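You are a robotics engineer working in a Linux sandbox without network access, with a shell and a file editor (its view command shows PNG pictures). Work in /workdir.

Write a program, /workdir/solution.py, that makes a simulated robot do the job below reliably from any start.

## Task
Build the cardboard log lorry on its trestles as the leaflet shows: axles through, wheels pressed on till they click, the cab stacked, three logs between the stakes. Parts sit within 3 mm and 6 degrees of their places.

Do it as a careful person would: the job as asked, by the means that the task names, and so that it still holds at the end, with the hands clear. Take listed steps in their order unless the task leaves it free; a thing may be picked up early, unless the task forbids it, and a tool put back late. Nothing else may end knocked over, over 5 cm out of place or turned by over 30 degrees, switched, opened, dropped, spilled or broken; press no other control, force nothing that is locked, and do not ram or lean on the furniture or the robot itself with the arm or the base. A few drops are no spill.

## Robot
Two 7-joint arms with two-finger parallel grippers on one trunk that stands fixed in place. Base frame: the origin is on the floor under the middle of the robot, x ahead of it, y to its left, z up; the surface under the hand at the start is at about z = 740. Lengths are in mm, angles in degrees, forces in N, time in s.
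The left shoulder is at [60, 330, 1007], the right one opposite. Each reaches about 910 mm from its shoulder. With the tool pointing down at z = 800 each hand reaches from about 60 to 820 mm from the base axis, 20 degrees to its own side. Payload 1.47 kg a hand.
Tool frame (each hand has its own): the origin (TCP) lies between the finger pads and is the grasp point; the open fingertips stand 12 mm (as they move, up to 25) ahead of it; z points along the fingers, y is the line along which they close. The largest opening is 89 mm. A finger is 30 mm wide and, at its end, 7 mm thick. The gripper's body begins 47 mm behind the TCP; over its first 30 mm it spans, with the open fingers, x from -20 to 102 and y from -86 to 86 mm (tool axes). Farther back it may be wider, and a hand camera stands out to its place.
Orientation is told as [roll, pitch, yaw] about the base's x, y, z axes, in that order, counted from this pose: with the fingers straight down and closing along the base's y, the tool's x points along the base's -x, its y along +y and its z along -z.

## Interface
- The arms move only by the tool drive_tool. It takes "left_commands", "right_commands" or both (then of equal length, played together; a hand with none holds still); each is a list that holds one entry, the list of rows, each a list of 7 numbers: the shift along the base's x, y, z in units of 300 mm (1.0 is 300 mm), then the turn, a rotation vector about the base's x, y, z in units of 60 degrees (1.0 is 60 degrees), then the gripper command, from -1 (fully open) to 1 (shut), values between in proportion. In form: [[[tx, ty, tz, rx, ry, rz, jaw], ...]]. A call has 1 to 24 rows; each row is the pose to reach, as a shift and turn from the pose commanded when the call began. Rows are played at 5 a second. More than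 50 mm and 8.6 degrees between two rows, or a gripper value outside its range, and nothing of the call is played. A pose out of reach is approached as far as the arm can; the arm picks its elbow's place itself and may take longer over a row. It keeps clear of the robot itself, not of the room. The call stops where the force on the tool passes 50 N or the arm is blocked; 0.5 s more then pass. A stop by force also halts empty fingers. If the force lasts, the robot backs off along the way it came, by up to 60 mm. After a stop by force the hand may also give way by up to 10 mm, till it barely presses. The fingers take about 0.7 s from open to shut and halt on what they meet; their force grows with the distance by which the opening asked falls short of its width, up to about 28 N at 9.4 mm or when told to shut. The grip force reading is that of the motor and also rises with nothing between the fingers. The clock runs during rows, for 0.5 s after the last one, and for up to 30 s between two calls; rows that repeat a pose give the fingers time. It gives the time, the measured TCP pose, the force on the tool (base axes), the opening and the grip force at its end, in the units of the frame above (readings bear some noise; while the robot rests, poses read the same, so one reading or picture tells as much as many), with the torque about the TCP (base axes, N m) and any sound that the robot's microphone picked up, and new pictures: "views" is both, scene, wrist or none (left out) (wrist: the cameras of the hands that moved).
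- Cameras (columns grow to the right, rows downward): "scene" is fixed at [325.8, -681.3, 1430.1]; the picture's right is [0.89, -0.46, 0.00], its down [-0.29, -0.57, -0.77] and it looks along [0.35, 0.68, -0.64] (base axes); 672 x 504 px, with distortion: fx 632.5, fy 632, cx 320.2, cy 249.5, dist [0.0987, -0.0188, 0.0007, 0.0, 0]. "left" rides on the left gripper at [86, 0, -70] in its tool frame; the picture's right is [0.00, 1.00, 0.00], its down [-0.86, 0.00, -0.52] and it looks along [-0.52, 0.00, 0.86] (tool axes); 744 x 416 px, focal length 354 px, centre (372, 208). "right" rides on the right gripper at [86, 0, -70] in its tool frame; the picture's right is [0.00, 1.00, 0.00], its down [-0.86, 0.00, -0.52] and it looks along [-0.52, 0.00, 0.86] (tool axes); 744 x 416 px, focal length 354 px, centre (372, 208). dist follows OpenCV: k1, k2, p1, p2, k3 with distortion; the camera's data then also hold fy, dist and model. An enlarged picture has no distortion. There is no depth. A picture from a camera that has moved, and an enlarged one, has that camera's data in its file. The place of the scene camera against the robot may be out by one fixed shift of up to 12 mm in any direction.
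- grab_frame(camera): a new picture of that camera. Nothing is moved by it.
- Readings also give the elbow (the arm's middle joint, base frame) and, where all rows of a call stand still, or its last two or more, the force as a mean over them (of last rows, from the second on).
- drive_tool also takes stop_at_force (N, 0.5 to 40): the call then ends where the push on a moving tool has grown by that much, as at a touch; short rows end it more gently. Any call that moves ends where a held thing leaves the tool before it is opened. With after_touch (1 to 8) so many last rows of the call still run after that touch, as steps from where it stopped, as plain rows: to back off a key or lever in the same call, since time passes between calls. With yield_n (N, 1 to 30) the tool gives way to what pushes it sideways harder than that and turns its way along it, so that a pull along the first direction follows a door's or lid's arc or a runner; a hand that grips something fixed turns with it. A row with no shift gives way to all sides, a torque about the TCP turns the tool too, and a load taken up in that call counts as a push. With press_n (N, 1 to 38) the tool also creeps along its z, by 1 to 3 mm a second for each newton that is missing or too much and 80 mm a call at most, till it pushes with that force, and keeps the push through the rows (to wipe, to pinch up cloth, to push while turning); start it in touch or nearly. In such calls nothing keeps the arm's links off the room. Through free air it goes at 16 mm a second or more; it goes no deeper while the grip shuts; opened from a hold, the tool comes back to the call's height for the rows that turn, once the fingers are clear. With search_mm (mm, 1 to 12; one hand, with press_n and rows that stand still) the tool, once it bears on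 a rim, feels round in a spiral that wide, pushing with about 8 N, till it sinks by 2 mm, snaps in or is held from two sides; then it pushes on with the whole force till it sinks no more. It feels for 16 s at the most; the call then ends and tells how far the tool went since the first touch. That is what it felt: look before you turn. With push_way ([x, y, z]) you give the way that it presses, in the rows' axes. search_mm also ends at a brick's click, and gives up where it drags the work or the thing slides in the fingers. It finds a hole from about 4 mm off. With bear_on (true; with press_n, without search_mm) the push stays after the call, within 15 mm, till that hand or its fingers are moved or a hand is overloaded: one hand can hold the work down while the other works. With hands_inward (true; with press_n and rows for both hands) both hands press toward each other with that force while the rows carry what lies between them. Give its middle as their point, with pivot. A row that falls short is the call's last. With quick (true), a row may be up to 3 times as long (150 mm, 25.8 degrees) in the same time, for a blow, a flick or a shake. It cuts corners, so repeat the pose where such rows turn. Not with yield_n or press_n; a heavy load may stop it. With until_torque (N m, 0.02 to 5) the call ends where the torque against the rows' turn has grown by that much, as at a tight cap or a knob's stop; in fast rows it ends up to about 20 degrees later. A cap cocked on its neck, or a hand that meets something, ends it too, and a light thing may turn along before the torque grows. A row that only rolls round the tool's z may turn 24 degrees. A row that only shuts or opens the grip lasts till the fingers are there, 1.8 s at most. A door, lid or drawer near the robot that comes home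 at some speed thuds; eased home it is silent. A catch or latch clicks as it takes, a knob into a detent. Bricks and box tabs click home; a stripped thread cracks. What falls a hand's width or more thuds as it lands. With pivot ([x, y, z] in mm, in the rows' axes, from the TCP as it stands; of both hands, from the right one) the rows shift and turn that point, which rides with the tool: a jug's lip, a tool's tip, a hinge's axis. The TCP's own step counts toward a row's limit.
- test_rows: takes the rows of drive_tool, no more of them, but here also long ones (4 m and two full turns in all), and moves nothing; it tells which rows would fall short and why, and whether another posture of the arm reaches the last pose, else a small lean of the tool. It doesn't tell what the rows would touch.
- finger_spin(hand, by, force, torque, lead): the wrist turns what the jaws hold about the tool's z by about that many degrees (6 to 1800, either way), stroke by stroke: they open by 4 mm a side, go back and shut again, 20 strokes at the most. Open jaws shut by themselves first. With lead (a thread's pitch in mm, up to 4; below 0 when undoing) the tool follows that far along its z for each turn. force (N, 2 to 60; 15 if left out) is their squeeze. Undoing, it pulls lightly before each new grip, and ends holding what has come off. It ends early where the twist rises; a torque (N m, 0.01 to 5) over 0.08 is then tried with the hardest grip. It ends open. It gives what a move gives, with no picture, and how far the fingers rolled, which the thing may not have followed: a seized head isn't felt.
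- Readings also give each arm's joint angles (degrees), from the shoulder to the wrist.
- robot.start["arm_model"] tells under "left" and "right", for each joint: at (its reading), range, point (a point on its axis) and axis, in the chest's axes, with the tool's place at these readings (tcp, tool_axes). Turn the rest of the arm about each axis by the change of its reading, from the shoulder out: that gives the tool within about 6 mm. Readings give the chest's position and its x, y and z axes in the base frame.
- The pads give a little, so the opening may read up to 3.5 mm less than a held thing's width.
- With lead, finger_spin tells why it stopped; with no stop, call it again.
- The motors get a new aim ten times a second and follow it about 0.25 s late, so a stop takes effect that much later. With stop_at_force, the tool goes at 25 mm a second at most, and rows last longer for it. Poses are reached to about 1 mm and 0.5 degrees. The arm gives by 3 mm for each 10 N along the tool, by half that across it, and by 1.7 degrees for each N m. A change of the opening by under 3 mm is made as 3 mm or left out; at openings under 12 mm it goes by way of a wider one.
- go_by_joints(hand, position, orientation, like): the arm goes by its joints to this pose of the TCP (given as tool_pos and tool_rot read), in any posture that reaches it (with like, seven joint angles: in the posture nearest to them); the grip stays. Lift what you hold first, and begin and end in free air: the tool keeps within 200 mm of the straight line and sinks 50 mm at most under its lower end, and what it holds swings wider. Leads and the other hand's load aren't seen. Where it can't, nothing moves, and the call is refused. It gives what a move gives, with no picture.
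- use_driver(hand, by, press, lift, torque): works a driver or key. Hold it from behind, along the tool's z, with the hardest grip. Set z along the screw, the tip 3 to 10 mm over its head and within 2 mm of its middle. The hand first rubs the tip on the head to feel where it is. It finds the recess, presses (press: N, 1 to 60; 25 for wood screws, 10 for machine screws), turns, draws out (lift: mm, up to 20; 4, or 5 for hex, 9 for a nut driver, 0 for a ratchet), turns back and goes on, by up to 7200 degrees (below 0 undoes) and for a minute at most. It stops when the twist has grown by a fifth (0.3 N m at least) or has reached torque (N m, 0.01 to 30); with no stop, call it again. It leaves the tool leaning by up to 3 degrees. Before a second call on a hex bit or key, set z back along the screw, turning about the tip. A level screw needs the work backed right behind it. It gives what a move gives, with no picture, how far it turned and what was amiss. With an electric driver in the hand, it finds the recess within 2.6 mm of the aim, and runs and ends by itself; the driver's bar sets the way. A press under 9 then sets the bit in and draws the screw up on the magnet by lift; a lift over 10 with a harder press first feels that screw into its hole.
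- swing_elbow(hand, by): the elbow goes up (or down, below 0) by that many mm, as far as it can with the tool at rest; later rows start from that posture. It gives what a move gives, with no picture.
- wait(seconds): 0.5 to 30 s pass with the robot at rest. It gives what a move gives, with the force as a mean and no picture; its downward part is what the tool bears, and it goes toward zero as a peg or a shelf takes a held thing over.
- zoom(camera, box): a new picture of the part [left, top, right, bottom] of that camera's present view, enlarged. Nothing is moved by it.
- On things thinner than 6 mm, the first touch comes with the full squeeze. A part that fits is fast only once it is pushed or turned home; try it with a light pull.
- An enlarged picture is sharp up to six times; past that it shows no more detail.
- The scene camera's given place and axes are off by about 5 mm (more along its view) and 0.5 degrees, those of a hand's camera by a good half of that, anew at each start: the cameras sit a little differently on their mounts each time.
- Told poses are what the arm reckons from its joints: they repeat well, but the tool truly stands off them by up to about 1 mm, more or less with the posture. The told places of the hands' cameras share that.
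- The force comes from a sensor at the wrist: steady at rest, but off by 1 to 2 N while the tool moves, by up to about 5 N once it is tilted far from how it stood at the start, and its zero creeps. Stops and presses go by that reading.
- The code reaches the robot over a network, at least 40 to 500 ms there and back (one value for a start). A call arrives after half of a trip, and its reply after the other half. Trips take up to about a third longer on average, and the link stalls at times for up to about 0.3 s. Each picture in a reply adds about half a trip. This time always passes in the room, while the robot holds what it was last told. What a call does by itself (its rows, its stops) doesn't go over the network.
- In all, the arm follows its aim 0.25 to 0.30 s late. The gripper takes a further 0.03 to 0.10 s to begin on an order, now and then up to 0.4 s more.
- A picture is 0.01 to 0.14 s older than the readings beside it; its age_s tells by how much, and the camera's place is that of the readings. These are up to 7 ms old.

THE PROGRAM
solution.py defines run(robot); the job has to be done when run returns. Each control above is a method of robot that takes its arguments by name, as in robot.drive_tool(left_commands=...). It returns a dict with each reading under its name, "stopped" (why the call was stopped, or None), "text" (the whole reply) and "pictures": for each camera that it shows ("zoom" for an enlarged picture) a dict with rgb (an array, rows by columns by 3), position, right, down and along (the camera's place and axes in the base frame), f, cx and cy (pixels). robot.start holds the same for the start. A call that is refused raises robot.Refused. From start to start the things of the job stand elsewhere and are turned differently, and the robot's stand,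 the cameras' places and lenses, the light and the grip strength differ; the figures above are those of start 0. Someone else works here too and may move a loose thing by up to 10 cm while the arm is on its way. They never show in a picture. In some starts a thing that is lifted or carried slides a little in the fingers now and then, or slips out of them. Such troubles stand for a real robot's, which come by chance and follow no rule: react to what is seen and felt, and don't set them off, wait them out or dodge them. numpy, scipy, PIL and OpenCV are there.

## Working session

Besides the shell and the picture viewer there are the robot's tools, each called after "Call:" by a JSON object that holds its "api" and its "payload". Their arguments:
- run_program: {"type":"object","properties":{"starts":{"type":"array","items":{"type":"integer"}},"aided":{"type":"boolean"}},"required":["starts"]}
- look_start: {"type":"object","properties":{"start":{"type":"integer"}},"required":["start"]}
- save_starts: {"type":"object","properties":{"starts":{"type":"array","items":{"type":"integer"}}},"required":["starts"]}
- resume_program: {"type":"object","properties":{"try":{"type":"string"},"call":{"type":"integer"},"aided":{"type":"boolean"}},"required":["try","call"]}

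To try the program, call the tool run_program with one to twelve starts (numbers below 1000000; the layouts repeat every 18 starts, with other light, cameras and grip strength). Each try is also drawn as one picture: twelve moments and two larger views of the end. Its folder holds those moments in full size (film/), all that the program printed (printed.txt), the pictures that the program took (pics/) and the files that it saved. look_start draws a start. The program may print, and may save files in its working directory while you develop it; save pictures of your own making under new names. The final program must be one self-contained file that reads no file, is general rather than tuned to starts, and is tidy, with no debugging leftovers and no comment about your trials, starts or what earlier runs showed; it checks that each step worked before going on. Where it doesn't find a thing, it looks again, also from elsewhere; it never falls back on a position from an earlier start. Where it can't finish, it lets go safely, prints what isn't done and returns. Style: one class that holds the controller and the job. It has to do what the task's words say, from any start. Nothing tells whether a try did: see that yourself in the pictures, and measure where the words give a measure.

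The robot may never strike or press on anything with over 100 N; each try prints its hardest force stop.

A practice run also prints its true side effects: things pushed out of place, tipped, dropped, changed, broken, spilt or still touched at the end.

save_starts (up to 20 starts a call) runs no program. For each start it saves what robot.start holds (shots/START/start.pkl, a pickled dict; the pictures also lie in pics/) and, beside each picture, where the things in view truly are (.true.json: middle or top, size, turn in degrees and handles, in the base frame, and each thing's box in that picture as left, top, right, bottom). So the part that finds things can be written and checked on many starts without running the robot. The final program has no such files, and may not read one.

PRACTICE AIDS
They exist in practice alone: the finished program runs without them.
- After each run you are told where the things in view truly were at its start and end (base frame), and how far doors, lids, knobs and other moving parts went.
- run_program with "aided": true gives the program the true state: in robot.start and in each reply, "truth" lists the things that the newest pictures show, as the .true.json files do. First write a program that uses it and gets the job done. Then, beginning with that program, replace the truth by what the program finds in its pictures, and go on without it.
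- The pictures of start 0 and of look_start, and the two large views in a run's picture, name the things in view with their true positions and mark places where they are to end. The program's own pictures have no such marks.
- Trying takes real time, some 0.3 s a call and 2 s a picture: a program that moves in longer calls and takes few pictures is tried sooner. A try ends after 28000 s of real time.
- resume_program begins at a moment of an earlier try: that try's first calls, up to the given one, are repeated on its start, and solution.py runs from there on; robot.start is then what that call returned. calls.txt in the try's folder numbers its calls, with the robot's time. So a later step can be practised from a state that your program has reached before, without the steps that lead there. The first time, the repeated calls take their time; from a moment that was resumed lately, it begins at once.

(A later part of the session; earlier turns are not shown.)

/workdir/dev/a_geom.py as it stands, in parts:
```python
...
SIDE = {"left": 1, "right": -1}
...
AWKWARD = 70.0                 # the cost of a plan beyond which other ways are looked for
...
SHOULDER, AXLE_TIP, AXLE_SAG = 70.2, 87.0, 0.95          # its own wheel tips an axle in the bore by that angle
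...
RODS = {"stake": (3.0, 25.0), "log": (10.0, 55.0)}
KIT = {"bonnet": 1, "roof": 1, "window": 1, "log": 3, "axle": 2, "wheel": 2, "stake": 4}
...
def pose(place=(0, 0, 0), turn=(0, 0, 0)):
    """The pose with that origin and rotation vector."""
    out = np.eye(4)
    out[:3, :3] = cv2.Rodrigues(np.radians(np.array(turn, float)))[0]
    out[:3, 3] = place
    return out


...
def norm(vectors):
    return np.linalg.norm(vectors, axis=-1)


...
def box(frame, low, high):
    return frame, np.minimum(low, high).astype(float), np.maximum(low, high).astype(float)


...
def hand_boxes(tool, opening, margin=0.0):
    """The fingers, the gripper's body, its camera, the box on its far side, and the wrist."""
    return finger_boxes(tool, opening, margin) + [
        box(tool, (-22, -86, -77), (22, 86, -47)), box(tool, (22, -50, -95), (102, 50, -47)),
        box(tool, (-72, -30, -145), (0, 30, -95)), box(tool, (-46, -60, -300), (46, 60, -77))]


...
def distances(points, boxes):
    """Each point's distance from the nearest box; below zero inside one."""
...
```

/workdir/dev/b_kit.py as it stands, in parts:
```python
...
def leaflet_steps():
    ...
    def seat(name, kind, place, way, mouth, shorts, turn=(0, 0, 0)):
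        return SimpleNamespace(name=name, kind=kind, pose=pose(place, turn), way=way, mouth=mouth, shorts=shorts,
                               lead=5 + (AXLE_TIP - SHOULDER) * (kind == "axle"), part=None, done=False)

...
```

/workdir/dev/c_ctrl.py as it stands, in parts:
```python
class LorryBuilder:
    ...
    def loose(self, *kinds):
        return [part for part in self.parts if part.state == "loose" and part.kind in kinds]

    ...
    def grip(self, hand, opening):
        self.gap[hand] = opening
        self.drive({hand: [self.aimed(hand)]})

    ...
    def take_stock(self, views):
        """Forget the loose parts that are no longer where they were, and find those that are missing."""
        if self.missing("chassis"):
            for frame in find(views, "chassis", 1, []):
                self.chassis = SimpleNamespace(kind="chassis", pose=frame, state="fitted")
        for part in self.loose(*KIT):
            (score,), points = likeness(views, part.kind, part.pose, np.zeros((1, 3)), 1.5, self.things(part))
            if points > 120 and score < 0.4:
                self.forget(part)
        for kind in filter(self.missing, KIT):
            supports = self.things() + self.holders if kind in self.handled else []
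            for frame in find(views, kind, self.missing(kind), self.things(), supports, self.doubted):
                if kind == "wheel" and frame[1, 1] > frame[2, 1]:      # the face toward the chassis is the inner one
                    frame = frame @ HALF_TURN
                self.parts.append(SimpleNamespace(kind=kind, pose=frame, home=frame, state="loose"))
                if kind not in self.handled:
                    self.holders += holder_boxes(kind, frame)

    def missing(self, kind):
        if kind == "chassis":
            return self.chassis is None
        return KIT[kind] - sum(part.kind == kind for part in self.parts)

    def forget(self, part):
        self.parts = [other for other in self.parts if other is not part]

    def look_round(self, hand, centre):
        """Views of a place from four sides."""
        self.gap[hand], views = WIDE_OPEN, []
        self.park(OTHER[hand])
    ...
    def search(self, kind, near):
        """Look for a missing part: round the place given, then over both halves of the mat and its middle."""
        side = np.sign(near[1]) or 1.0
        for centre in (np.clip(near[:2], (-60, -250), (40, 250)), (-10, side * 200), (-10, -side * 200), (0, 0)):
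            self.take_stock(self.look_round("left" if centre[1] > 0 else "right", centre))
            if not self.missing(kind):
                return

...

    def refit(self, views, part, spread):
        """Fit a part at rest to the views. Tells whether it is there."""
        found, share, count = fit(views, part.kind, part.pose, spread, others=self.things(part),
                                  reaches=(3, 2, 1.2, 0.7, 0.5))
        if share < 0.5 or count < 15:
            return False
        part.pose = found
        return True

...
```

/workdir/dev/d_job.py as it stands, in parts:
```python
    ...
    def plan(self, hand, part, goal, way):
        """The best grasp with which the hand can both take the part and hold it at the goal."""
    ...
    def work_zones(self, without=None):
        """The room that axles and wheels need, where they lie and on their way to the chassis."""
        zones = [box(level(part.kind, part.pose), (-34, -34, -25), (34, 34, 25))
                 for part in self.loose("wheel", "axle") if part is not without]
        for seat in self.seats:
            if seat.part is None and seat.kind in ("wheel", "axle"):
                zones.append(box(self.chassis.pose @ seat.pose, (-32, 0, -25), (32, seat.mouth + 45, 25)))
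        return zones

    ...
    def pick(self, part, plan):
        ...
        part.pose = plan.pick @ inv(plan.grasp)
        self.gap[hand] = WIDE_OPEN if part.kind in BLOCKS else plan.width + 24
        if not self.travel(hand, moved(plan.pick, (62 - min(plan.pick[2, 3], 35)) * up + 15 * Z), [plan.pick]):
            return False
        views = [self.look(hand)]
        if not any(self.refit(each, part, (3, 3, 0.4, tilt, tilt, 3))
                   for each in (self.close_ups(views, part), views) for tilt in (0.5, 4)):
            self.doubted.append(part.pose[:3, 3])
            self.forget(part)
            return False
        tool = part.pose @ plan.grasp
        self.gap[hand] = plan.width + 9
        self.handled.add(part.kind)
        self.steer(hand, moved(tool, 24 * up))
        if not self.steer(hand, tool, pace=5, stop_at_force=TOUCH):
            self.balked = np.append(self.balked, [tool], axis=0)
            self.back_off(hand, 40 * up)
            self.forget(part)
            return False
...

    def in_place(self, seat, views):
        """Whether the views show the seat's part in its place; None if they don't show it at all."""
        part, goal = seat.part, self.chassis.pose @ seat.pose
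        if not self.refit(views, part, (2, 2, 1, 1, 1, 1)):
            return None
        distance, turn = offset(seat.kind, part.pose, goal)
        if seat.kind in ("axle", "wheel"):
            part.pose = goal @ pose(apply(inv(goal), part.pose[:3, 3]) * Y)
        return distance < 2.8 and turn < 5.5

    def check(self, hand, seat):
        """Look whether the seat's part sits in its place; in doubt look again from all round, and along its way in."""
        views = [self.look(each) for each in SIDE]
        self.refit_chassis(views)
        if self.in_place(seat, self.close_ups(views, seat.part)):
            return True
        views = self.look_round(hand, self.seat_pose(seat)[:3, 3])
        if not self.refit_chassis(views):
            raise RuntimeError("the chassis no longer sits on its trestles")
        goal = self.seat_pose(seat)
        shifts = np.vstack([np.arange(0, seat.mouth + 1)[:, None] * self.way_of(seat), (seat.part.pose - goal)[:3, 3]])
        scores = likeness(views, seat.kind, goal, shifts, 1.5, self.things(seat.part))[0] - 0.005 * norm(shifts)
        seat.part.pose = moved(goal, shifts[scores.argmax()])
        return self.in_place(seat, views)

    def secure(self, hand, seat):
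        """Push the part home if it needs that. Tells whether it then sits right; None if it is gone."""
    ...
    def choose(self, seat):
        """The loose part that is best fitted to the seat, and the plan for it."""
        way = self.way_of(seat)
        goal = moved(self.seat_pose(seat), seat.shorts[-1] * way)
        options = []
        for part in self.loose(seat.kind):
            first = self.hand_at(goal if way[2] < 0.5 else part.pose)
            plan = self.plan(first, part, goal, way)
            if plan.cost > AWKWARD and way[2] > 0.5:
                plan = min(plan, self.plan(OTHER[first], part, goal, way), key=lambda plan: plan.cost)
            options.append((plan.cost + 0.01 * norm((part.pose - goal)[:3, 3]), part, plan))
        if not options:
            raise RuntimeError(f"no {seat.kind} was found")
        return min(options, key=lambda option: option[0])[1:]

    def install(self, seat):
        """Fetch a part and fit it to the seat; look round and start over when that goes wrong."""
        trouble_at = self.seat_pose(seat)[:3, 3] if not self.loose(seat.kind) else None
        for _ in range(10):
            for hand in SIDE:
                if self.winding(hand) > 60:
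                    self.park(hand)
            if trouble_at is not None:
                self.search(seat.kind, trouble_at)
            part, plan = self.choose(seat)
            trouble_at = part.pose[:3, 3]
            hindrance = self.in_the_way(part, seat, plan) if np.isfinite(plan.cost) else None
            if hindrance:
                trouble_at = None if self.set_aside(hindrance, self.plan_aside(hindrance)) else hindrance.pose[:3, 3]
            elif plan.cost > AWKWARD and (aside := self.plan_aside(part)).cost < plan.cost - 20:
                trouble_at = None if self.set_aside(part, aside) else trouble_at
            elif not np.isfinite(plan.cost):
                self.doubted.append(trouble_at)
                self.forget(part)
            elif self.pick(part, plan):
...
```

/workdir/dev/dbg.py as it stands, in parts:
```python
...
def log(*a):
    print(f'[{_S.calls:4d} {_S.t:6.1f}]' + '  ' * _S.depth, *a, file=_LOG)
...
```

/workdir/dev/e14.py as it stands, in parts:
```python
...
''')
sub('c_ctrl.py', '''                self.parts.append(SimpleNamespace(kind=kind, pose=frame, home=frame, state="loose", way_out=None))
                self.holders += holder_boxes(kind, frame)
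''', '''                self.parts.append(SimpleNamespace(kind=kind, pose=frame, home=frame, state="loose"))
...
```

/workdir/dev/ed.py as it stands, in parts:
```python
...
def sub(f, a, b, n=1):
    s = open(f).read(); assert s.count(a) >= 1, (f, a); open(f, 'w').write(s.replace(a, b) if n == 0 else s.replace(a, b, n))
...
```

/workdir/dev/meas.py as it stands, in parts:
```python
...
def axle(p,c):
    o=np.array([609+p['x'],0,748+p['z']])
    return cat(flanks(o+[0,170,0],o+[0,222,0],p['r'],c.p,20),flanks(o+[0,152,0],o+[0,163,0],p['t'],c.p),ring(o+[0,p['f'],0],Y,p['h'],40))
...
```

```bash
cd /workdir/dev && sed -n 380,723p a_geom.py; cat dbg.py | head -160; cat mk.py; ls
```

```text
def balance_of(picture):
    """The gains that take a camera's colour cast out, judged by the mat in a picture."""
    rgb = picture["rgb"].astype(np.float32)
    r, g, b = np.moveaxis(rgb, -1, 0)
    mat = (np.minimum(g, b) > 1.45 * r) & (b < 1.45 * g) & (g > 35)
    gains = MAT_HUE / np.median(rgb[mat] + 1, axis=0) if mat.sum() > 2000 else np.ones(3, np.float32)
    return gains / gains[1]


def colours_of(rgb):
    """The palette entry that is nearest to each pixel."""
    def features(values):
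        r, g, b = np.moveaxis(np.log(values + 15), -1, 0)
        return np.stack([(g - r) / 0.05, (b - g) / 0.05, np.maximum(r, g) / 0.3], axis=-1)

    mat = is_mat(rgb)
    gain = PALETTE[TEAL] / np.median(rgb[mat], axis=0) if mat.sum() > 2000 else 1.0
    pixels = features(cv2.GaussianBlur(rgb, (0, 0), 0.6) * gain)
    return np.argmin([norm(pixels - entry) for entry in features(PALETTE)], axis=0).astype(np.uint8)


def visible_outline(view, kind, part, others=()):
    """The outline's points in sight: places, pixels, outward normals in the picture, depths, rows."""
    eye = view.pose[:3, 3]
    rows = outline(kind, apply(inv(part), eye))
    points = apply(part, rows[:, :3])
    keep = in_picture(view, points)
    keep[keep] = ~hidden(points[keep], eye, view.blockers + list(others))
    rows, points = rows[keep], points[keep]
    pixels, depth = project(view, points)
    tangents, outward = (project(view, points + 0.1 * rows[:, k:k + 3] @ part[:3, :3].T)[0] - pixels for k in (3, 6))
    normals = unit(tangents)[:, ::-1] * [1, -1]
    normals *= np.where((normals * outward).sum(axis=1) < 0, -1, 1)[:, None]
    return points, pixels, normals, depth, rows


def edge_offsets(view, pixels, normals, reach, looks):
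    """For each outline pixel, how far along its normal the matching edge lies (NaN without one)."""
    span = np.ceil(reach.max()) + 5
    steps = np.arange(-span, span + 0.1, 0.5)
    across = pixels[:, None] + normals[:, None] * steps[:, None]
    along = normals[:, None, ::-1] * [1, -1]
    profile = sum(sample(view.rgb, across + k * along) for k in (-1.5, 0, 1.5)) / 3
    mat = is_mat(profile)
    if looks[0] == LINE:
        light = np.log(profile.sum(axis=2) + 10)
        strength = -gaussian_filter1d(light, 2.6, axis=1, order=2, mode="nearest", truncate=6) * 2500
        fitting = np.roll(mat, 8, axis=1) & np.roll(mat, -8, axis=1)
    else:
        slope = -2 * gaussian_filter1d(profile, 2, axis=1, order=1, mode="nearest")
        strength = norm(slope)
        fitting = (looks[:, None] == EDGE) | (slope.sum(axis=2) > 0.3 * strength)
        fitting &= ~(np.roll(mat, 4, axis=1) & np.roll(mat, -4, axis=1)
                     & (np.roll(profile[..., 2] / (profile[..., 1] + 1), 4, axis=1) < 1.2))
    peak = (strength >= np.roll(strength, 1, axis=1)) & (strength > np.roll(strength, -1, axis=1))
    peak &= fitting & (strength > 3) & (abs(steps) <= reach[:, None])
    nearness = np.exp(-(steps / reach[:, None]) ** 2)
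    best = (peak * np.sqrt(abs(strength)) * nearness).argmax(axis=1).clip(1, len(steps) - 2)
    index = np.arange(len(best))
    a, b, c = (strength[index, best + k] for k in (-1, 0, 1))
    return np.where(peak[index, best], steps[best] + 0.25 * (a - c) / np.minimum(a - 2 * b + c, -1e-6), np.nan)


def fit(views, kind, guess, spread, axes=None, others=(), squash=None, reaches=(2.5, 1.5, 0.8, 0.5, 0.5)):
    """Fit a part's outline to the views; `others` are boxes that may hide it.

    The pose may leave the guess by about `spread`: three shifts along `axes` and three turns about them.
    A gripped part may be narrower along the y of those axes, by about the share `squash`, and the cameras
    of the two arms may disagree a little on its place.
    Returns the pose, the share of the outline in sight that lies on edges, and the number of such points.
    """
    axes = pose(guess[:3, 3]) if axes is None else axes
    to_axes = np.eye(7 + 3 * len(views))
    to_axes[:6, :6] = np.kron(np.eye(2), axes[:3, :3].T)
    to_axes[:3, 3:6] = axes[:3, :3].T @ np.radians(np.cross(np.eye(3), axes[:3, 3] - guess[:3, 3])).T
    play = np.array([0.05] + [0.25] * 3 * len(views)) * (1e-4 if squash is None else 1)
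    stiffness = to_axes.T @ np.diag(1 / np.square([*spread, *play])) @ to_axes
    jaw = axes[:3, 1]
    change, part, matched, total = np.zeros(len(to_axes)), guess, 0, 1
    for reach in reaches:
        middle, narrow = apply(part, middle_of(kind)), np.eye(4)
        narrow[:3] -= ((squash or 0) + change[6]) * np.outer(jaw, [*jaw, -jaw @ middle])
        slopes, errors, blurs = [], [], []
        total = 0
        for view, own, shift in zip(views, np.eye(len(views)), change[7:].reshape(-1, 3)):
            points, pixels, normals, depth, rows = visible_outline(view, kind, pose(shift) @ narrow @ part, others)
            if len(points) == 0:
                continue
            total += len(points)
            scale = view.f / depth
            offsets = edge_offsets(view, pixels, normals, np.maximum(reach * scale, 1.8), rows[:, 9])
            outlying = (normals * (pixels - view.centre)).sum(axis=1) / view.f
            pull = np.column_stack([normals, -outlying]) @ view.pose[:3, :3].T
            turning = np.radians(np.cross(points - part[:3, 3], pull))
            squeeze = (pull @ jaw) * ((middle - points) @ jaw)
            found = np.isfinite(offsets)
            slopes.append(np.column_stack([pull, turning, squeeze, np.kron(own, pull)])[found])
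            errors.append((offsets / scale)[found])
            blurs.append(np.hypot(0.2 * reach, 0.35 / scale)[found])
        if total == 0:
            return guess, 0.0, 0
        slopes, errors, blurs = np.vstack(slopes), np.concatenate(errors), np.concatenate(blurs)
        step = np.zeros(len(change))
        for softness in (4, 2, 1, 1, 1, 1):
            misses = (errors - slopes @ step) / blurs
            weights = 0.25 / blurs ** 2 / (1 + (misses / softness) ** 2) ** 1.5
            step = np.linalg.solve((slopes.T * weights) @ slopes + stiffness,
                                   slopes.T @ (weights * errors) - stiffness @ change)
        change += step
        part = moved(part, step[:3], step[3:6])
        matched = int((abs(misses) < 2).sum())
    return part, matched / total, matched


def fit_held(views, kind, expected, tool, others, squash):
    """Fit a part that may have slid or turned between the fingers' pads. Returns what `fit` does."""
    def merit(result):
        found, share, count = result
        slip = 0.009 * norm((found - expected)[:3, 3]) + 0.003 * norm(turn_of(found @ inv(expected)))
        return count / (count / max(share, 0.01) + 20) - min(slip, 0.18)

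    steps = np.arange(-10, 11)
    along = np.arange(-45, 46) if kind == "log" else steps
    shifts = lattice(along, [0], steps) @ tool[:3, :3].T
    turned = [moved(expected, turn=2 * step * tool[:3, 1]) for step in steps]
    support = np.array([likeness(views, kind, part, shifts, 0.7, others)[0].reshape(len(along), -1) for part in turned])
    peaks = np.flatnonzero(support == maximum_filter(support, 3))
    peaks = peaks[np.argsort(-support.flat[peaks])][:12]
    guesses = [moved(turned[k // len(shifts)], shifts[k % len(shifts)]) for k in peaks]
    return max((fit(views, kind, guess, (4, 0.15, 4, 0.4, 8, 0.4), tool, others, squash, (2, 1.2, 0.7, 0.5, 0.4))
                for guess in [expected] + guesses), key=merit)


def likeness(views, kind, part, shifts, slack, others=()):
    """For each shift of the part, the share of its outline with its colour inside and another outside.

    Also returns the number of outline points in sight. In enlarged pictures any colour will do.
    """
    hits, total = np.zeros(len(shifts)), 0
    for view in views:
        points, _, normals, depth, rows = visible_outline(view, kind, part, others)
        if len(points) > 2:
            pixels = project(view, points[::2] + shifts[:, None])[0]
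            probe = (normals * (slack * view.f / depth)[:, None])[::2]
            contrast = abs(sample(view.rgb, pixels - probe) - sample(view.rgb, pixels + probe)).sum(axis=2)
            if view.colours is not None:
                inside, wanted = sample(view.colours, pixels - probe, cv2.INTER_NEAREST), rows[::2, 10]
                contrast *= (inside == wanted) | (np.isin(inside, (WOOD, BROWN)) & np.isin(wanted, (WOOD, BROWN)))
            hits += np.minimum(contrast / 60, 1).sum(axis=1)
            total += len(probe)
    return hits / max(total, 20), 2 * total


def tipped(kind, turn):
    """The pose of a part that is turned by that rotation vector, with its lowest edge on the ground."""
    _, low, high = part_boxes(kind, np.eye(4))[0]
    return pose(abs(pose(turn=turn)[2, :3]) @ (high - low) / 2 * Z, turn) @ pose(-middle_of(kind))


def resting_poses(kind):
    """The ways in which a part can rest on level ground, the likelier first, each with its distinct yaws."""
    half, full = np.arange(0, 180, 6), np.arange(0, 360, 6)
    if kind == "chassis":
        return [(np.eye(4), full)]
    if kind == "axle":
        return [(pose(TYRE * Z), full), (pose(23 * Z, 13.7 * X), full), (tipped(kind, -90 * X), [0])]
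    if kind == "wheel":
        return [(pose(TYRE * Z), half), (tipped(kind, 90 * X), [0])]
    if kind in RODS:
        rests = [(pose(1.15 * RODS[kind][0] * Z), np.arange(0, 180, 4)), (tipped(kind, 90 * X), [0])]
        return rests if kind == "log" else rests[::-1]
    if kind == "roof":
        return [(pose(8 * Z), half)] + [(tipped(kind, turn), half) for turn in (0 * X, 90 * Y, 90 * X)]
    return [(tipped(kind, turn), full if kind == "bonnet" or turn.any() else half)
            for turn in (0 * X, 90 * X, 90 * Y, -90 * Y)]


def perching_poses(kind):
    """Like `resting_poses`, for a part that has fallen on other things and lies on them or leans against them."""
    heights = (STAND_TOP, DECK_TOP) if kind == "stake" else (STAND_TOP, 24, 35, DECK_TOP, 56, 67, 80, 92)
    lying = [(moved(rest, height * Z), yaws) for height in heights for rest, yaws in resting_poses(kind)[:2]]
    yaws = np.arange(0, 360, 6)
    if kind in BLOCKS:
        leaning = [tipped(kind, tilt * axis) for tilt in (20, 43, 66) for axis in (Y, X)]
        leaning += [pose(height * Z, 20 * axis) for height in (DECK_TOP + 10, DOWEL_TOP - 2) for axis in (Y, X)]
        return lying + [(rest, yaws) for rest in leaning]
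    tilts = {"wheel": (30, 60), "axle": (-25, 35)}.get(kind, (18, 35))
    return [(tipped(kind, tilt * X), yaws) for tilt in tilts] + lying


def likely_places(views, kind, rest, step):
    """Places on and round the mat where most views show the colours of a part that rests in this way."""
    xs, ys = (np.arange(-half, half, step) for half in MAT_HALF + (-20 if kind == "chassis" else 70))
    places = lattice(xs, ys, apply(rest, [middle_of(kind)])[:, 2])
    _, low, high = part_boxes(kind, np.eye(4))[0]
    own = {WOOD: [WOOD, BROWN], BLACK: [BLACK, YELLOW]}.get(MAIN_COLOUR[kind], [MAIN_COLOUR[kind]])
    width, token = (high - low)[:2].min(), None                       # a token is a colour that some view must show
    if kind == "window":
        own, token = own + [BLUE, RED], BLUE
    elif kind == "roof" and rest[2, 2] < 0.8:                         # cut edges and a shaded underside show, too
        own, token, width = own + [WOOD, BROWN, BLACK], WHITE, high[2]
    votes = sights = tokens = teal = 0
    for view in views:
        seen = in_picture(view, places)
        seen[seen] = ~hidden(places[seen], view.pose[:3, 3], view.blockers)
        shown = np.full(len(places), -1)
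        shown[seen] = view.colours[tuple(project(view, places[seen])[0].round().astype(int).T[::-1])]
        votes, sights = votes + np.isin(shown, own), sights + seen
        tokens, teal = tokens + (shown == token), teal + (shown == TEAL)

    def around(values, size):
        return cv2.blur(values.reshape(len(xs), len(ys)).astype(np.float32), (int(size / step) | 1,) * 2).ravel()

    likely = around((votes >= 0.6 * sights) & (sights >= 2), 0.6 * width) > 0.75
    if token:
        likely &= around(around(tokens > 0, 10) > 0.8, 70 if kind == "window" else 12) > 1e-4
    if kind != "window" and WOOD in own:
        likely &= around(teal > 0, 120) > 0.02
    return places[likely]


def candidates(views, kind, rest, yaws, others, supports):
    """The poses, best first, in which a part resting that way may stand in the views; on `supports` if given."""
    slack = 1.5 if kind == "stake" else 3.0
    middle = apply(rest, middle_of(kind))
    places = likely_places(views, kind, rest, 1.2 * slack)
    places = places[distances(places, others) > 0]
    if supports:
        places = places[distances(places, supports) < 28]
    tiles = np.unique(places[:, :2] // 36, axis=0, return_inverse=True)[1].ravel()
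    found = []
    for tile in range(tiles.max(initial=-1) + 1):
        group = places[tiles == tile]
        centre = group.mean(axis=0)
        near = [view for view in views if in_picture(view, centre)]
        best = (0.0, None)
        for yaw in yaws:
            part = pose(centre, yaw * Z) @ pose(-middle) @ rest
            scores = likeness(near, kind, part, group - centre, slack)[0]
            if scores.max() > best[0]:
                best = (scores.max(), moved(part, group[scores.argmax()] - centre))
        if best[0] > 0.25:
            found.append(best)
    return [part for _, part in sorted(found, key=lambda entry: -entry[0])]


def find(views, kind, count, others, supports=(), doubted=()):
    """Up to that many parts of a kind, outside the boxes of the other things.

    Given `supports`, the parts may have fallen: all ways to lie are then compared, also those on the supports.
    Finds at `doubted` places count for less.
    """
    ways = [(*rest, ()) for rest in resting_poses(kind)]
    ways += [(*rest, supports) for rest in perching_poses(kind) if supports]
    fits, found = [], []
    for rest, yaws, under in ways:
        for guess in candidates(views, kind, rest, yaws, others, under)[:2 * count + 2]:
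            part, share, _ = fit(views, kind, guess, (8, 8, 6, 8, 8, 8), others=others, reaches=(6, 4, 3, 2, 1.2, 0.8))
            (score,), points = likeness(views, kind, part, np.zeros((1, 3)), 1.5, others)
            doubts = sum(norm(place - part[:3, 3]) < 12 for place in doubted)
            merit = score * share * points / (points + 40) * 0.7 ** doubts
            if score > 0.55 and points > 60 and merit > (0.29 if supports else 0.15):
                fits.append((merit, part))
        found, taken = [], list(others)
        for merit, part in sorted(fits, key=lambda entry: -entry[0]):
            if len(found) < count and distances(apply(part, [middle_of(kind)]), taken)[0] > 1:
                found.append((merit, part))
                taken += part_boxes(kind, part)
        if len(found) == count and (found[-1][0] > 0.5 or not supports):
            break
    return [part for _, part in found]


def jaw_middle(views, mount, opening):
    """Where on the tool's y axis a camera with that mount sees the middle between the fingers."""
    across = np.arange(-70, 70.01, 0.1)
    points = lattice([15], across, fingertip(opening) - np.arange(4, 10)).reshape(len(across), -1, 3)
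    pixels = project(SimpleNamespace(pose=mount, f=views[0].f, centre=views[0].centre), points)[0]
    light = np.median([sample(view.rgb[..., 1], pixels).mean(axis=1) for view in views], axis=0)
    slope = gaussian_filter1d(np.minimum(light, 100), 3, order=1)
    mirrored = np.convolve(slope, slope)[len(across) - 61:len(across) + 60]
    return (mirrored.argmin() - 60) * 0.05


def plan_view(view, image, half, cell):
    """An image laid onto the mat's plane (rows along x), with the cells in sight."""
    xs, ys = (np.arange(-h, h + cell / 2, cell) for h in half)
    points = lattice(xs, ys, [0.0]).reshape(len(xs), len(ys), 3)
    return sample(image, project(view, points)[0]), in_picture(view, points)


def grid_shift(view):
    """By how much (less than half a square) the grid seems shifted from where the view expects it."""
    light = np.log(view.rgb.sum(axis=2) + 10)
    mat = cv2.erode(is_mat(view.rgb).astype(np.uint8), np.ones((7, 7), np.uint8))
    ridges, seen = plan_view(view, (light - cv2.GaussianBlur(light, (0, 0), 2)) * mat, MAT_HALF, 0.5)
    period = int(GRID / 0.5)
    shift = np.zeros(3)
    for axis in (0, 1):
        folded = (ridges * seen).sum(axis=1 - axis)[:-1].reshape(-1, period).sum(axis=0)
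        shift[axis] = (gaussian_filter1d(folded, 2.5, mode="wrap").argmax() * 0.5 + GRID / 2) % GRID - GRID / 2
    return shift


def mat_place(views, reach, yaws):
    """The mat's pose within that reach of the origin, from where the views show its colour and where not."""
    cell = 2.0
    evidence = 0
    for view in views:
        mat, seen = plan_view(view, is_mat(view.rgb).astype(np.float32), MAT_HALF + reach + 30, cell)
        bright = plan_view(view, view.rgb[..., 0], MAT_HALF + reach + 30, cell)[0] > 70
        evidence = evidence + seen * np.where(mat > 0.5, 1.0, -0.6 * bright)
    middle = (np.array(evidence.shape) - 1) / 2
    size = tuple(int(v) + 1 for v in 2 * MAT_HALF[::-1] / cell)
    best = (-np.inf, np.eye(4))
    for yaw in yaws:
        turned = cv2.warpAffine(evidence, cv2.getRotationMatrix2D(tuple(middle[::-1]), -yaw, 1), evidence.shape[::-1])
        score = cv2.boxFilter(turned, -1, size, normalize=False, borderType=cv2.BORDER_CONSTANT)
        place = (np.array(np.unravel_index(score.argmax(), score.shape)) - middle) * cell
        if score.max() > best[0]:
            best = (score.max(), pose(turn=yaw * Z) @ pose((*place, 0)))
    return best[1], best[0] * cell ** 2 / (4 * MAT_HALF.prod())


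def locate(view, doubt):
    """Correct the view's pose on the grid. With much doubt (mm), work outward from the nearest lines."""
    points = GRID_OUTLINE[in_picture(view, GRID_OUTLINE[:, :3]), :3]
    if len(points) < 200:
        return False
    guess = view.pose
    for stage, share in enumerate((0.12, 0.3, 0.6, 1.0) if doubt > 2 else (1.0,)):
        view.range = np.quantile(norm(points - guess[:3, 3]), share) + 1
        if stage == 0 and doubt > 2:
            view.pose = pose(-grid_shift(view)) @ view.pose
        near = pose(points[norm(points - guess[:3, 3]) < view.range].mean(axis=0))
        found, _, count = fit([view], "mat", np.eye(4), doubt * np.array([1, 1, 0.8, 0.1, 0.1, 0.25]), near,
                              reaches=(4, 2.5, 1.2, 0.6, 0.6))
        view.pose = inv(found) @ view.pose
    view.range = np.inf
    if doubt > 6:
        view.pose = pose(-GRID * np.round(mat_place([view], 24, [0])[0][:3, 3] / GRID)) @ view.pose
    if count < 150:
        view.pose = guess
    return count >= 150


# ---- development hooks
import time as _time, pickle as _pickle, base64 as _b64, traceback as _tb, functools as _ft
np.set_printoptions(precision=2, suppress=True, linewidth=250)
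_S = SimpleNamespace(n=0, quiet=0, calls=0, t=0, depth=0, b=None, cpu=_time.process_time(), draw=True)
_LOG = open('log.txt', 'w', buffering=1)
def log(*a):
    print(f'[{_S.calls:4d} {_S.t:6.1f}]' + '  ' * _S.depth, *a, file=_LOG)
def _draw(views, kind, part, guess, name):
    ims = []
    for v in views:
        im = v.rgb.clip(0, 255).astype(np.uint8)
        for T, col in ((guess, (255, 0, 255)), (part, (0, 255, 0))):
            for u in visible_outline(v, kind, T)[1]:
                cv2.circle(im, (int(round(u[0])), int(round(u[1]))), 1 if col[0] == 0 and kind != 'mat' else 0, col, -1)
        ims.append(cv2.resize(im, (744, 416)))
    if ims: cv2.imwrite(name, np.hstack(ims)[..., ::-1], [cv2.IMWRITE_JPEG_QUALITY, 80])
_fit = fit
def fit(views, kind, guess, spread, axes=None, *a, **k):
    out = _fit(views, kind, guess, spread, axes, *a, **k)
    if _S.quiet: return out
    if kind == 'mat':
        return out
    _S.n += 1
    d = np.eye(3) if axes is None else axes[:3, :3].T
    log(f'fit#{_S.n} {kind} at', out[0][:3, 3], 'd', d @ (out[0] - guess)[:3, 3], 'r', d @ turn_of(out[0] @ inv(guess)), 'q %.2f n %d' % out[1:])
    if _S.draw: _draw(views, kind, out[0], guess, f'f{_S.n:03d}_{kind}.jpg')
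    return out
_fit_held = fit_held
def fit_held(views, kind, expected, tool, others, squash):
    _S.quiet += 1
    t = _time.process_time()
    out = _fit_held(views, kind, expected, tool, others, squash)
    _S.quiet -= 1
    _S.n += 1
    d = tool[:3, :3].T
    log(f'fit#{_S.n} held {kind} at', out[0][:3, 3], 'd', d @ (out[0] - expected)[:3, 3], 'r', d @ turn_of(out[0] @ inv(expected)), 'q %.2f n %d' % out[1:], '%.1fs' % (_time.process_time() - t))
    _draw(views, kind, out[0], expected, f'f{_S.n:03d}_{kind}.jpg')
    vs = [SimpleNamespace(rgb=v.rgb.clip(0, 255).astype(np.uint8), pose=v.pose, f=v.f, range=v.range, centre=v.centre, blockers=v.blockers) for v in views]
    _pickle.dump((vs, kind, expected, tool, others, squash, out), open(f'held{_S.n:03d}.pkl', 'wb'))
    return out
_find = find
def find(views, kind, *a, **k):
    _S.quiet += 1
    t = _time.process_time()
    out = _find(views, kind, *a, **k)
    _S.quiet -= 1
    log('find', kind, '%.1fs' % (_time.process_time() - t), [(f[:3, 3].round(1).tolist(), round(float(heading(f[:3, 0])), 1), round(float(angle(f[:3, 2], Z)), 1)) for f in out])
    return out
_locate = locate
def locate(view, doubt):
    before = view.pose
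    ok = _locate(view, doubt)
    d = view.pose @ inv(before)
    if not ok or norm((view.pose - before)[:3, 3]) > 1.5: log('locate', view.hand, ok, (view.pose - before)[:3, 3], turn_of(d))
    return ok
class _Proxy:
    def __init__(self, robot):
        self._r = robot
    def __getattr__(self, name):
        f = getattr(self._r, name)
        if name in ('start', 'Refused'): return f
        def call(*a, **k):
            _S.calls += 1
            try:
                r = f(*a, **k)
            except self._r.Refused as e:
                log('REFUSED', name, str(e)[:200]); raise
            if name == 'go_by_joints': log('gbj', r['stopped'], r[k['hand'] + '_joint angles'], r[k['hand'] + '_tool_pos'])
            _S.t = r.get('t', _S.t)
            return r
        return call
_drive = LorryBuilder.drive
def _dr(self, paths, **o):
    ok = _drive(self, paths, **o)
    r = self.reply
    extra = [l for l in r['text'].split('\n') if not l.startswith(('t:', 'left', 'right', 'chest', 'truth'))]
    for h, p in paths.items():
        T = self.tool(h); y, l = yaw_and_lean(T)
        log(f'>{h[0].upper()}{len(p)}', T[:3, 3], 'y%.0f l%.0f' % (y, norm(l)), 'err', (T - p[-1])[:3, 3], 'F', self.force(h), 'w %.1f g %.1f' % (self.opening(h), r[h + '_grasp_force']),
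            'j %.0f %.0f %.0f %.0f' % tuple(r[h + '_joint angles'][k] for k in (0, 1, 2, 6)), o.get('stop_at_force', ''), r['stopped'] or '', ' '.join(extra)[:200])
    return ok
LorryBuilder.drive = _dr
def _short(a):
    if isinstance(a, np.ndarray): return str(a[:3, 3].round(1) if a.shape == (4, 4) else a.round(2))
    if isinstance(a, SimpleNamespace):
        if hasattr(a, 'name'): return a.name
        if hasattr(a, 'kind'): return a.kind + _short(a.pose)
        if hasattr(a, 'cost'): return 'plan(%.1f)' % a.cost if not np.isfinite(a.cost) else 'plan(%s %.1f w%.0f room %.1f pick y%.0f l%.0f put y%.0f l%.0f)' % (a.hand, a.cost, a.width, a.room, yaw_and_lean(a.pick)[0], norm(yaw_and_lean(a.pick)[1]), yaw_and_lean(a.put)[0], norm(yaw_and_lean(a.put)[1]))
        return 'ns'
    if isinstance(a, tuple): return '(' + ', '.join(map(_short, a)) + ')'
    if isinstance(a, list): return 'list%d' % len(a)
    if isinstance(a, float): return '%.2f' % a
    return str(a)
def _trace(name):
    f = getattr(LorryBuilder, name, None)
    if f is None: return
    @_ft.wraps(f)
    def g(self, *a, **k):
        log(name, *map(_short, a))
        _S.depth += 1
        t = _time.process_time()
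        try:
            out = f(self, *a, **k)
        finally:
            _S.depth -= 1
        if out is not None or _time.process_time() - t > 3: log('=', name, _short(out), 'cpu %.1f' % (_time.process_time() - t))
        return out
    setattr(LorryBuilder, name, g)
for _n in ('survey search park pick let_go lose lay_down set_aside insert slide_in brace push_axle press_wheel check '
           'plan_aside give_up vantage measure forget inspect put_back sits_firm look_round take_off nudge_log').split():
    _trace(_n)
_offset = offset
def offset(kind, part, goal):
    out = _offset(kind, part, goal)
    log('offset', kind, goal[:3, :3].T @ (part - goal)[:3, 3], '%.2f mm %.1f deg' % out)
    return out
_install = LorryBuilder.install
_survey = LorryBuilder.survey
LorryBuilder.survey = lambda self: _survey(self) if self.chassis is None else None
def _inst(self, seat):
    if seat.part is not None: return
    state = {k: v for k, v in self.__dict__.items() if k not in ('robot', 'reply')}
    _pickle.dump((_S.calls, state), open('state_%s.pkl' % seat.name.replace(' ', '_'), 'wb'))
    log('==== INSTALL', seat.name)
    if seat.name == _STOP: raise RuntimeError('stop')
    return _install(self, seat)
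LorryBuilder.install = _inst
def snap(b, name, pt=None, mm=300):
    p = b.robot.grab_frame(camera='scene')['pictures']['scene']
    v = b.view_of(p, balance_of(p), inv(b.world['left']) @ b.told_camera(p))
    u, z = project(v, np.array([25, 0, 50.]) if pt is None else np.array(pt, float)); h = np.array([1, .75]) * max(56, mm / 2 * v.f / z)
    u = np.clip(u, h, [672, 504] - h)
    r = b.robot.zoom(camera='scene', box=[float(a) for a in (*(u - h), *(u + h))])
    cv2.imwrite(name + '.jpg', r['pictures']['zoom']['rgb'][..., ::-1])
def run(robot):
    b = _S.b = LorryBuilder(_Proxy(robot))
    if _STATE:
        _S.calls, state = _pickle.loads(_b64.b64decode(_STATE))
        b.__dict__.update(state)
        b.reply = b.robot.wait(seconds=0.5)
    try:
        b.build()
    except Exception:
        log(_tb.format_exc())
        print(_tb.format_exc()[-600:])
    log('END cpu %.0f' % (_time.process_time() - _S.cpu))
    for s in b.seats:
        if s.part: log(s.name, s.part.pose[:3, 3])
    if b.chassis: log('chassis', b.chassis.pose[:3, 3], turn_of(b.chassis.pose), 'world', b.world['left'][:3, 3], b.world['right'][:3, 3])
import sys, base64, pickle, glob
# usage: mk.py [final] [stop=name] [state=path] [extra=file]
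o = dict(a.split('=', 1) if '=' in a else (a, 1) for a in sys.argv[1:])
src = ''.join(open('/workdir/dev/' + f).read() for f in ('a_geom.py', 'b_kit.py', 'c_ctrl.py', 'd_job.py'))
if 'final' not in o:
    state = b''
    if 'state' in o:
        state = open(o['state'], 'rb').read()
        print('resume at call', pickle.loads(state)[0])
    src += '\n_STOP = %r\n_STATE = %r\n' % (o.get('stop', '').replace('_', ' '), base64.b64encode(state)) + open('/workdir/dev/dbg.py').read()
    if 'drop' in o: src += '\n_DROP = %r\n_RANGE = %s\n' % (o['drop'].split(','), o.get('range', '0.05, 0.6')) + open('/workdir/dev/x_drop.py').read()
    if 'extra' in o: src += open(o['extra']).read()
open('/workdir/solution.py', 'w').write(src)
compile(src, 'solution.py', 'exec')
print(len(src.split('\n')), 'lines')
a_geom.py
b_ctrl.py
b_kit.py
bak25
bak28
bak46
c_ctrl.py
cq.py
d_job.py
data.py
dbg.py
dr.py
e1.py
e10.py
e11.py
e12.py
e13.py
e14.py
e15.py
e16.py
e17.py
e18.py
e19.py
e2.py
e20.py
e21.py
e22.py
e23.py
e24.py
e25.py
e26.py
e27.py
e28.py
e29.py
e3.py
e30.py
e31.py
e32.py
e33.py
e34.py
e35.py
e4.py
e5.py
e6.py
e7.py
e8.py
e9.py
ed.py
ev.sh
f.sh
gr.py
lg.sh
lib0.py
lo.py
m.jpg
meas.py
mk.py
mont.py
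nl.sh
old_a_geom.py
old_b_ctrl.py
old_c_ctrl.py
old_d_job.py
pl.sh
rg.sh
sc.py
sl.py
sv.py
t_cast.py
t_col.py
t_f2.py
t_f3.py
t_find.py
t_gone.py
t_grid.py
t_h2.py
t_h3.py
t_h4.py
t_h5.py
t_h6.py
t_h7.py
t_h8.py
t_h9.py
t_held.py
t_hl.py
t_hl2.py
t_jaw.py
t_l.py
t_loc.py
t_mid.py
t_p2.py
t_plan.py
t_r.py
t_stock.py
t_sum.py
t_wheel.py
vis0.py
x1.py
x2.py
x20.py
x3.py
x4.py
x_81.py
x_81b.py
x_drop.py
x_roll.py
x_roll2.py
```

```bash
cd /workdir/dev && mkdir -p bak51 && cp a_geom.py b_kit.py c_ctrl.py d_job.py bak51/ && cat ed.py x_drop.py && cat > e36.py <<'EOF'
from ed import *
# 1: a surer verdict when a part was sought along its way in
sub('c_ctrl.py', '''    def refit(self, views, part, spread):
        """Fit a part at rest to the views. Tells whether it is there."""''',
'''    def refit(self, views, part, spread, least=0.5):
        """Fit a part at rest to the views. Tells whether it is there, with that share of its outline at least."""''')
sub('c_ctrl.py', 'if share < 0.5 or count < 15:', 'if share < least or count < 15:')
sub('d_job.py', '''    def in_place(self, seat, views):''', '''    def in_place(self, seat, views, least=0.5):''')
sub('d_job.py', 'if not self.refit(views, part, (2, 2, 1, 1, 1, 1)):', 'if not self.refit(views, part, (2, 2, 1, 1, 1, 1), least):')
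sub('d_job.py', '''        return self.in_place(seat, views)

''', '''        return self.in_place(seat, views, 0.62)

''')
# 2: fallen parts first
sub('c_ctrl.py', '''self.parts.append(SimpleNamespace(kind=kind, pose=frame, home=frame, state="loose"))''',
 '''self.parts.append(SimpleNamespace(kind=kind, pose=frame, home=frame, state="loose",
                                                  stray=kind in self.handled))''')
sub('d_job.py', '''"""The loose part that is best fitted to the seat, and the plan for it."""''',
 '''"""The loose part that is best fitted to the seat, and the plan for it; a stray one may hinder the others."""''')
sub('d_job.py', 'options.append((plan.cost + 0.01 * norm((part.pose - goal)[:3, 3]), part, plan))',
 'options.append((plan.cost + 0.01 * norm((part.pose - goal)[:3, 3]) - AWKWARD * part.stray, part, plan))')
# 3: the roof can come off
sub('c_ctrl.py', '''        """Forget the loose parts that are no longer where they were, and find those that are missing."""''',
'''        """Forget the loose parts that are no longer where they were, and find those that are missing.

        The roof sits only on the dowels' tips, so it counts as loose here.
        """''')
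sub('c_ctrl.py', '''        for part in self.loose(*KIT):
            (score,)''', '''        for part in [part for part in self.parts if part.state == "loose" or part.kind == "roof"]:
            (score,)''')
sub('c_ctrl.py', '''        self.parts = [other for other in self.parts if other is not part]
''', '''        self.parts = [other for other in self.parts if other is not part]
        for seat in self.seats:
            if seat.part is part:
                seat.part, seat.done = None, False
''')
sub('d_job.py', '''            self.forget(part)
            seat.part = None
        return seat.part is not None''', '''            self.forget(part)
        return seat.part is not None''')
sub('b_kit.py', 'part=None, done=False)', 'part=None, done=False, tries=0)')
sub('d_job.py', '''    def install(self, seat):''', '''    def next_seat(self):
        return next((seat for seat in self.seats if seat.part is None), None)

    def install(self, seat):''')
sub('d_job.py', '''        for _ in range(10):
            for hand in SIDE:''', '''        while seat.tries < 10:
            seat.tries += 1
            for hand in SIDE:''')
sub('d_job.py', '''                self.search(seat.kind, trouble_at)
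''', '''                self.search(seat.kind, trouble_at)
            if self.next_seat() is not seat:                           # an earlier part has come off
                return
''')
sub('d_job.py', '''            for seat in self.seats:
                self.install(seat)
''', '''            while seat := self.next_seat():
                self.install(seat)
                if not self.next_seat():
                    self.take_stock(self.look_round("left", self.chassis.pose[:3, 3]))
''')
sub('a_geom.py', 'box(tool, (-22, -86, -77), (22, 86, -47)), box(tool, (22, -50, -95), (102, 50, -47)),',
 'box(tool, (-24, -86, -77), (24, 86, -47)), box(tool, (24, -50, -95), (102, 50, -47)),')
# 4: long parts lean from farther off
sub('a_geom.py', '''        places = places[distances(places, supports) < 28]''',
'''        length = {"axle": AXLE_TIP, "log": RODS["log"][1]}.get(kind, 0) * (0.1 < abs(rest[2, 1]) < 0.9)
        places = places[distances(places, supports) < max(length, 28)]''')
sub('c_ctrl.py', '''        for centre in (np.clip(near[:2], (-60, -250), (40, 250)), (-10, side * 200), (-10, -side * 200), (0, 0)):
''', '''        for centre in (np.clip(near[:2], (-60, -250), (40, 250)), (-10, side * 200), (-10, -side * 200), (0, 0),
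                       (70, side * 130), (70, -side * 130)):
''')
sub('c_ctrl.py', '"""Look for a missing part: round the place given, then over both halves of the mat and its middle."""',
 '"""Look for a missing part: round the place given, then all over the mat."""')
EOF
python e36.py && python mk.py final && awk 'length>120' ../solution.py; grep -n "stray\|SimpleNamespace(kind" t_stock.py | head
```

```text
import re
def sub(f, a, b, n=1):
    s = open(f).read(); assert s.count(a) >= 1, (f, a); open(f, 'w').write(s.replace(a, b) if n == 0 else s.replace(a, b, n))
def method(f, name, new):
    s = open(f).read()
    m = re.search(r'    def %s\(.*?(?=\n    def |\n    @|\n    # ---|\n\ndef |\Z)' % name, s, re.S); assert m, name
    open(f, 'w').write(s[:m.start()] + new.strip('\n') + '\n' + s[m.end():])
def function(f, name, new):
    s = open(f).read()
    m = re.search(r'(?m)^def %s\(.*?(?=\n\n\n|\Z)' % name, s, re.S); assert m, name
    open(f, 'w').write(s[:m.start()] + new.strip('\n') + ('\n' if m.end() == len(s) else '') + s[m.end():])

import random as _random
_D = SimpleNamespace(armed=None, done=set(), truth={}, n=0, seat=None)
_insert0 = LorryBuilder.insert
def _ins(self, hand, seat):
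    if seat.name not in _D.done and any(k in seat.name for k in _DROP):
        _D.done.add(seat.name); _D.armed = hand
    return _insert0(self, hand, seat)
LorryBuilder.insert = _ins
_move0 = LorryBuilder.move
def _mv(self, hand, *stops, pace=40.0, **o):
    if _D.armed == hand and self.load[hand]:
        _D.armed = None
        rows = self.path(hand, stops, 12)
        rng = _random.Random(int(_S.t * 10))
        k = min(max(1, int(len(rows) * rng.uniform(*_RANGE))), len(rows))
        for j in range(0, k, 24):
            if not self.drive({hand: rows[j:min(j + 24, k)]}): return False
        gap = self.gap[hand]
        log('DROP', self.load[hand].part.kind, (self.tool(hand) @ inv(self.load[hand].grasp))[:3, 3], k, len(rows))
        self.gap[hand] = self.load[hand].width + 8
        self.drive({hand: [rows[min(k, len(rows) - 1)], rows[min(k + 1, len(rows) - 1)], rows[min(k + 2, len(rows) - 1)]]})
        self.grip(hand, gap)
    return _move0(self, hand, *stops, pace=pace, **o)
LorryBuilder.move = _mv
_getattr0 = _Proxy.__getattr__
def _ga(self, name):
    f = _getattr0(self, name)
    if name != 'grab_frame': return f
    def g(**k):
        r = f(**k)
        tr = r.get('truth') or []
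        if isinstance(tr, dict): tr = [t for v in tr.values() for t in (v['things'] if isinstance(v, dict) else v)]
        for t in tr:
            if isinstance(t, dict) and 'centre' in t: _D.truth[(t['name'], tuple(t['centre']))] = t
        return r
    return g
_Proxy.__getattr__ = _ga
_look_round0 = LorryBuilder.look_round
def _lr(self, *a):
    _D.truth = {}
    return _look_round0(self, *a)
LorryBuilder.look_round = _lr
_stock0 = LorryBuilder.take_stock
def _stock(self, views):
    miss = [k for k in KIT if self.missing(k)]
    if self.chassis is not None and miss:
        _D.n += 1
        W = self.world[views[0].hand]
        names = {'bonnet': 'bonnet', 'window block': 'window', 'cab roof': 'roof', 'log': 'log', 'wheel axle': 'axle', 'wheel': 'wheel', 'stake': 'stake'}
        truth = [(names[t['name']], apply(inv(W), t['centre']), t['yaw'], t.get('tilt')) for t in _D.truth.values() if t['name'] in names]
        new = [t for t in truth if t[0] in miss and not any(p.kind == t[0] and norm(apply(p.pose, middle_of(p.kind) - 39 * Y * (p.kind == 'axle')) - t[1]) < 7 for p in self.parts)]
        log('TRUE', miss, [(k, p.round().tolist(), y, ti) for k, p, y, ti in new])
        vs = [SimpleNamespace(**{**v.__dict__, 'rgb': v.rgb.astype(np.uint8)}) for v in views]
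        _pickle.dump((vs, miss, new, self.chassis, self.parts, self.holders, self.world), open(f'stock{_D.n:02d}.pkl', 'wb'))
    return _stock0(self, views)
LorryBuilder.take_stock = _stock
_inst0 = LorryBuilder.install
def _inst2(self, seat):
    try:
        if seat.kind == 'wheel' and seat.axle.part is None: return
        return _inst0(self, seat)
    except RuntimeError as e:
        if str(e) == 'stop': raise
        log('FAILED', e)
        for hand in SIDE:
            if self.load[hand]: self.put_back(hand)
        if self.missing(seat.kind): KIT[seat.kind] -= 1
LorryBuilder.install = _inst2
1794 lines
```

```bash
cd /workdir/dev && python - <<'EOF'
from ed import *
sub('x_drop.py', "        self.grip(hand, gap)\n", "        self.grip(hand, gap)\n        return False\n")
sub('x_drop.py', "        if seat.kind == 'wheel' and seat.axle.part is None: return\n", "        if seat.kind == 'wheel' and seat.axle.part is None:\n            self.seats = [s for s in self.seats if s is not seat]; return\n")
sub('x_drop.py', "        log('FAILED', e)\n", "        log('FAILED', e); print('FAILED', e)\n        self.seats = [s for s in self.seats if s is not seat]\n")
EOF
python mk.py drop=axle,wheel,bonnet,window,roof,stake,log range=0.1,0.9; cat ev.sh
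```

```text
2023 lines
#!/bin/bash
# ev.sh RUN: the unusual events of a run
for d in /workdir/runs/$1*; do echo "== $(basename $d)"; grep -a "INSTALL\|= press_wheel False\|= check False\|look_round [lr]\|= insert False\|= slide_in False\|= sits_firm False\|take_off\|give_up [lr]\|REFUSED\|= pick False\|search [a-z]* \[\|thud\|put_back\|set_aside [bw]\|Traceback\|blocked\|passed\|= lay_down False" $d/log.txt | sed 's/^\[ *\([0-9]*\) *[0-9.]*\]/\1/; s/ cpu [0-9.]*//; s/  */ /g; s/>.*\(heard: [a-z]*\).*/\1/; s/>.*\(stopped.*\)/\1/; s/==== INSTALL/#/' | cut -c1-60 | awk '/#/{h=$0; next} {if(h!="") {printf "\n%s: ", h; h=""}; printf "%s | ", $0}' | cut -c1-${W:-700}; echo; done
```

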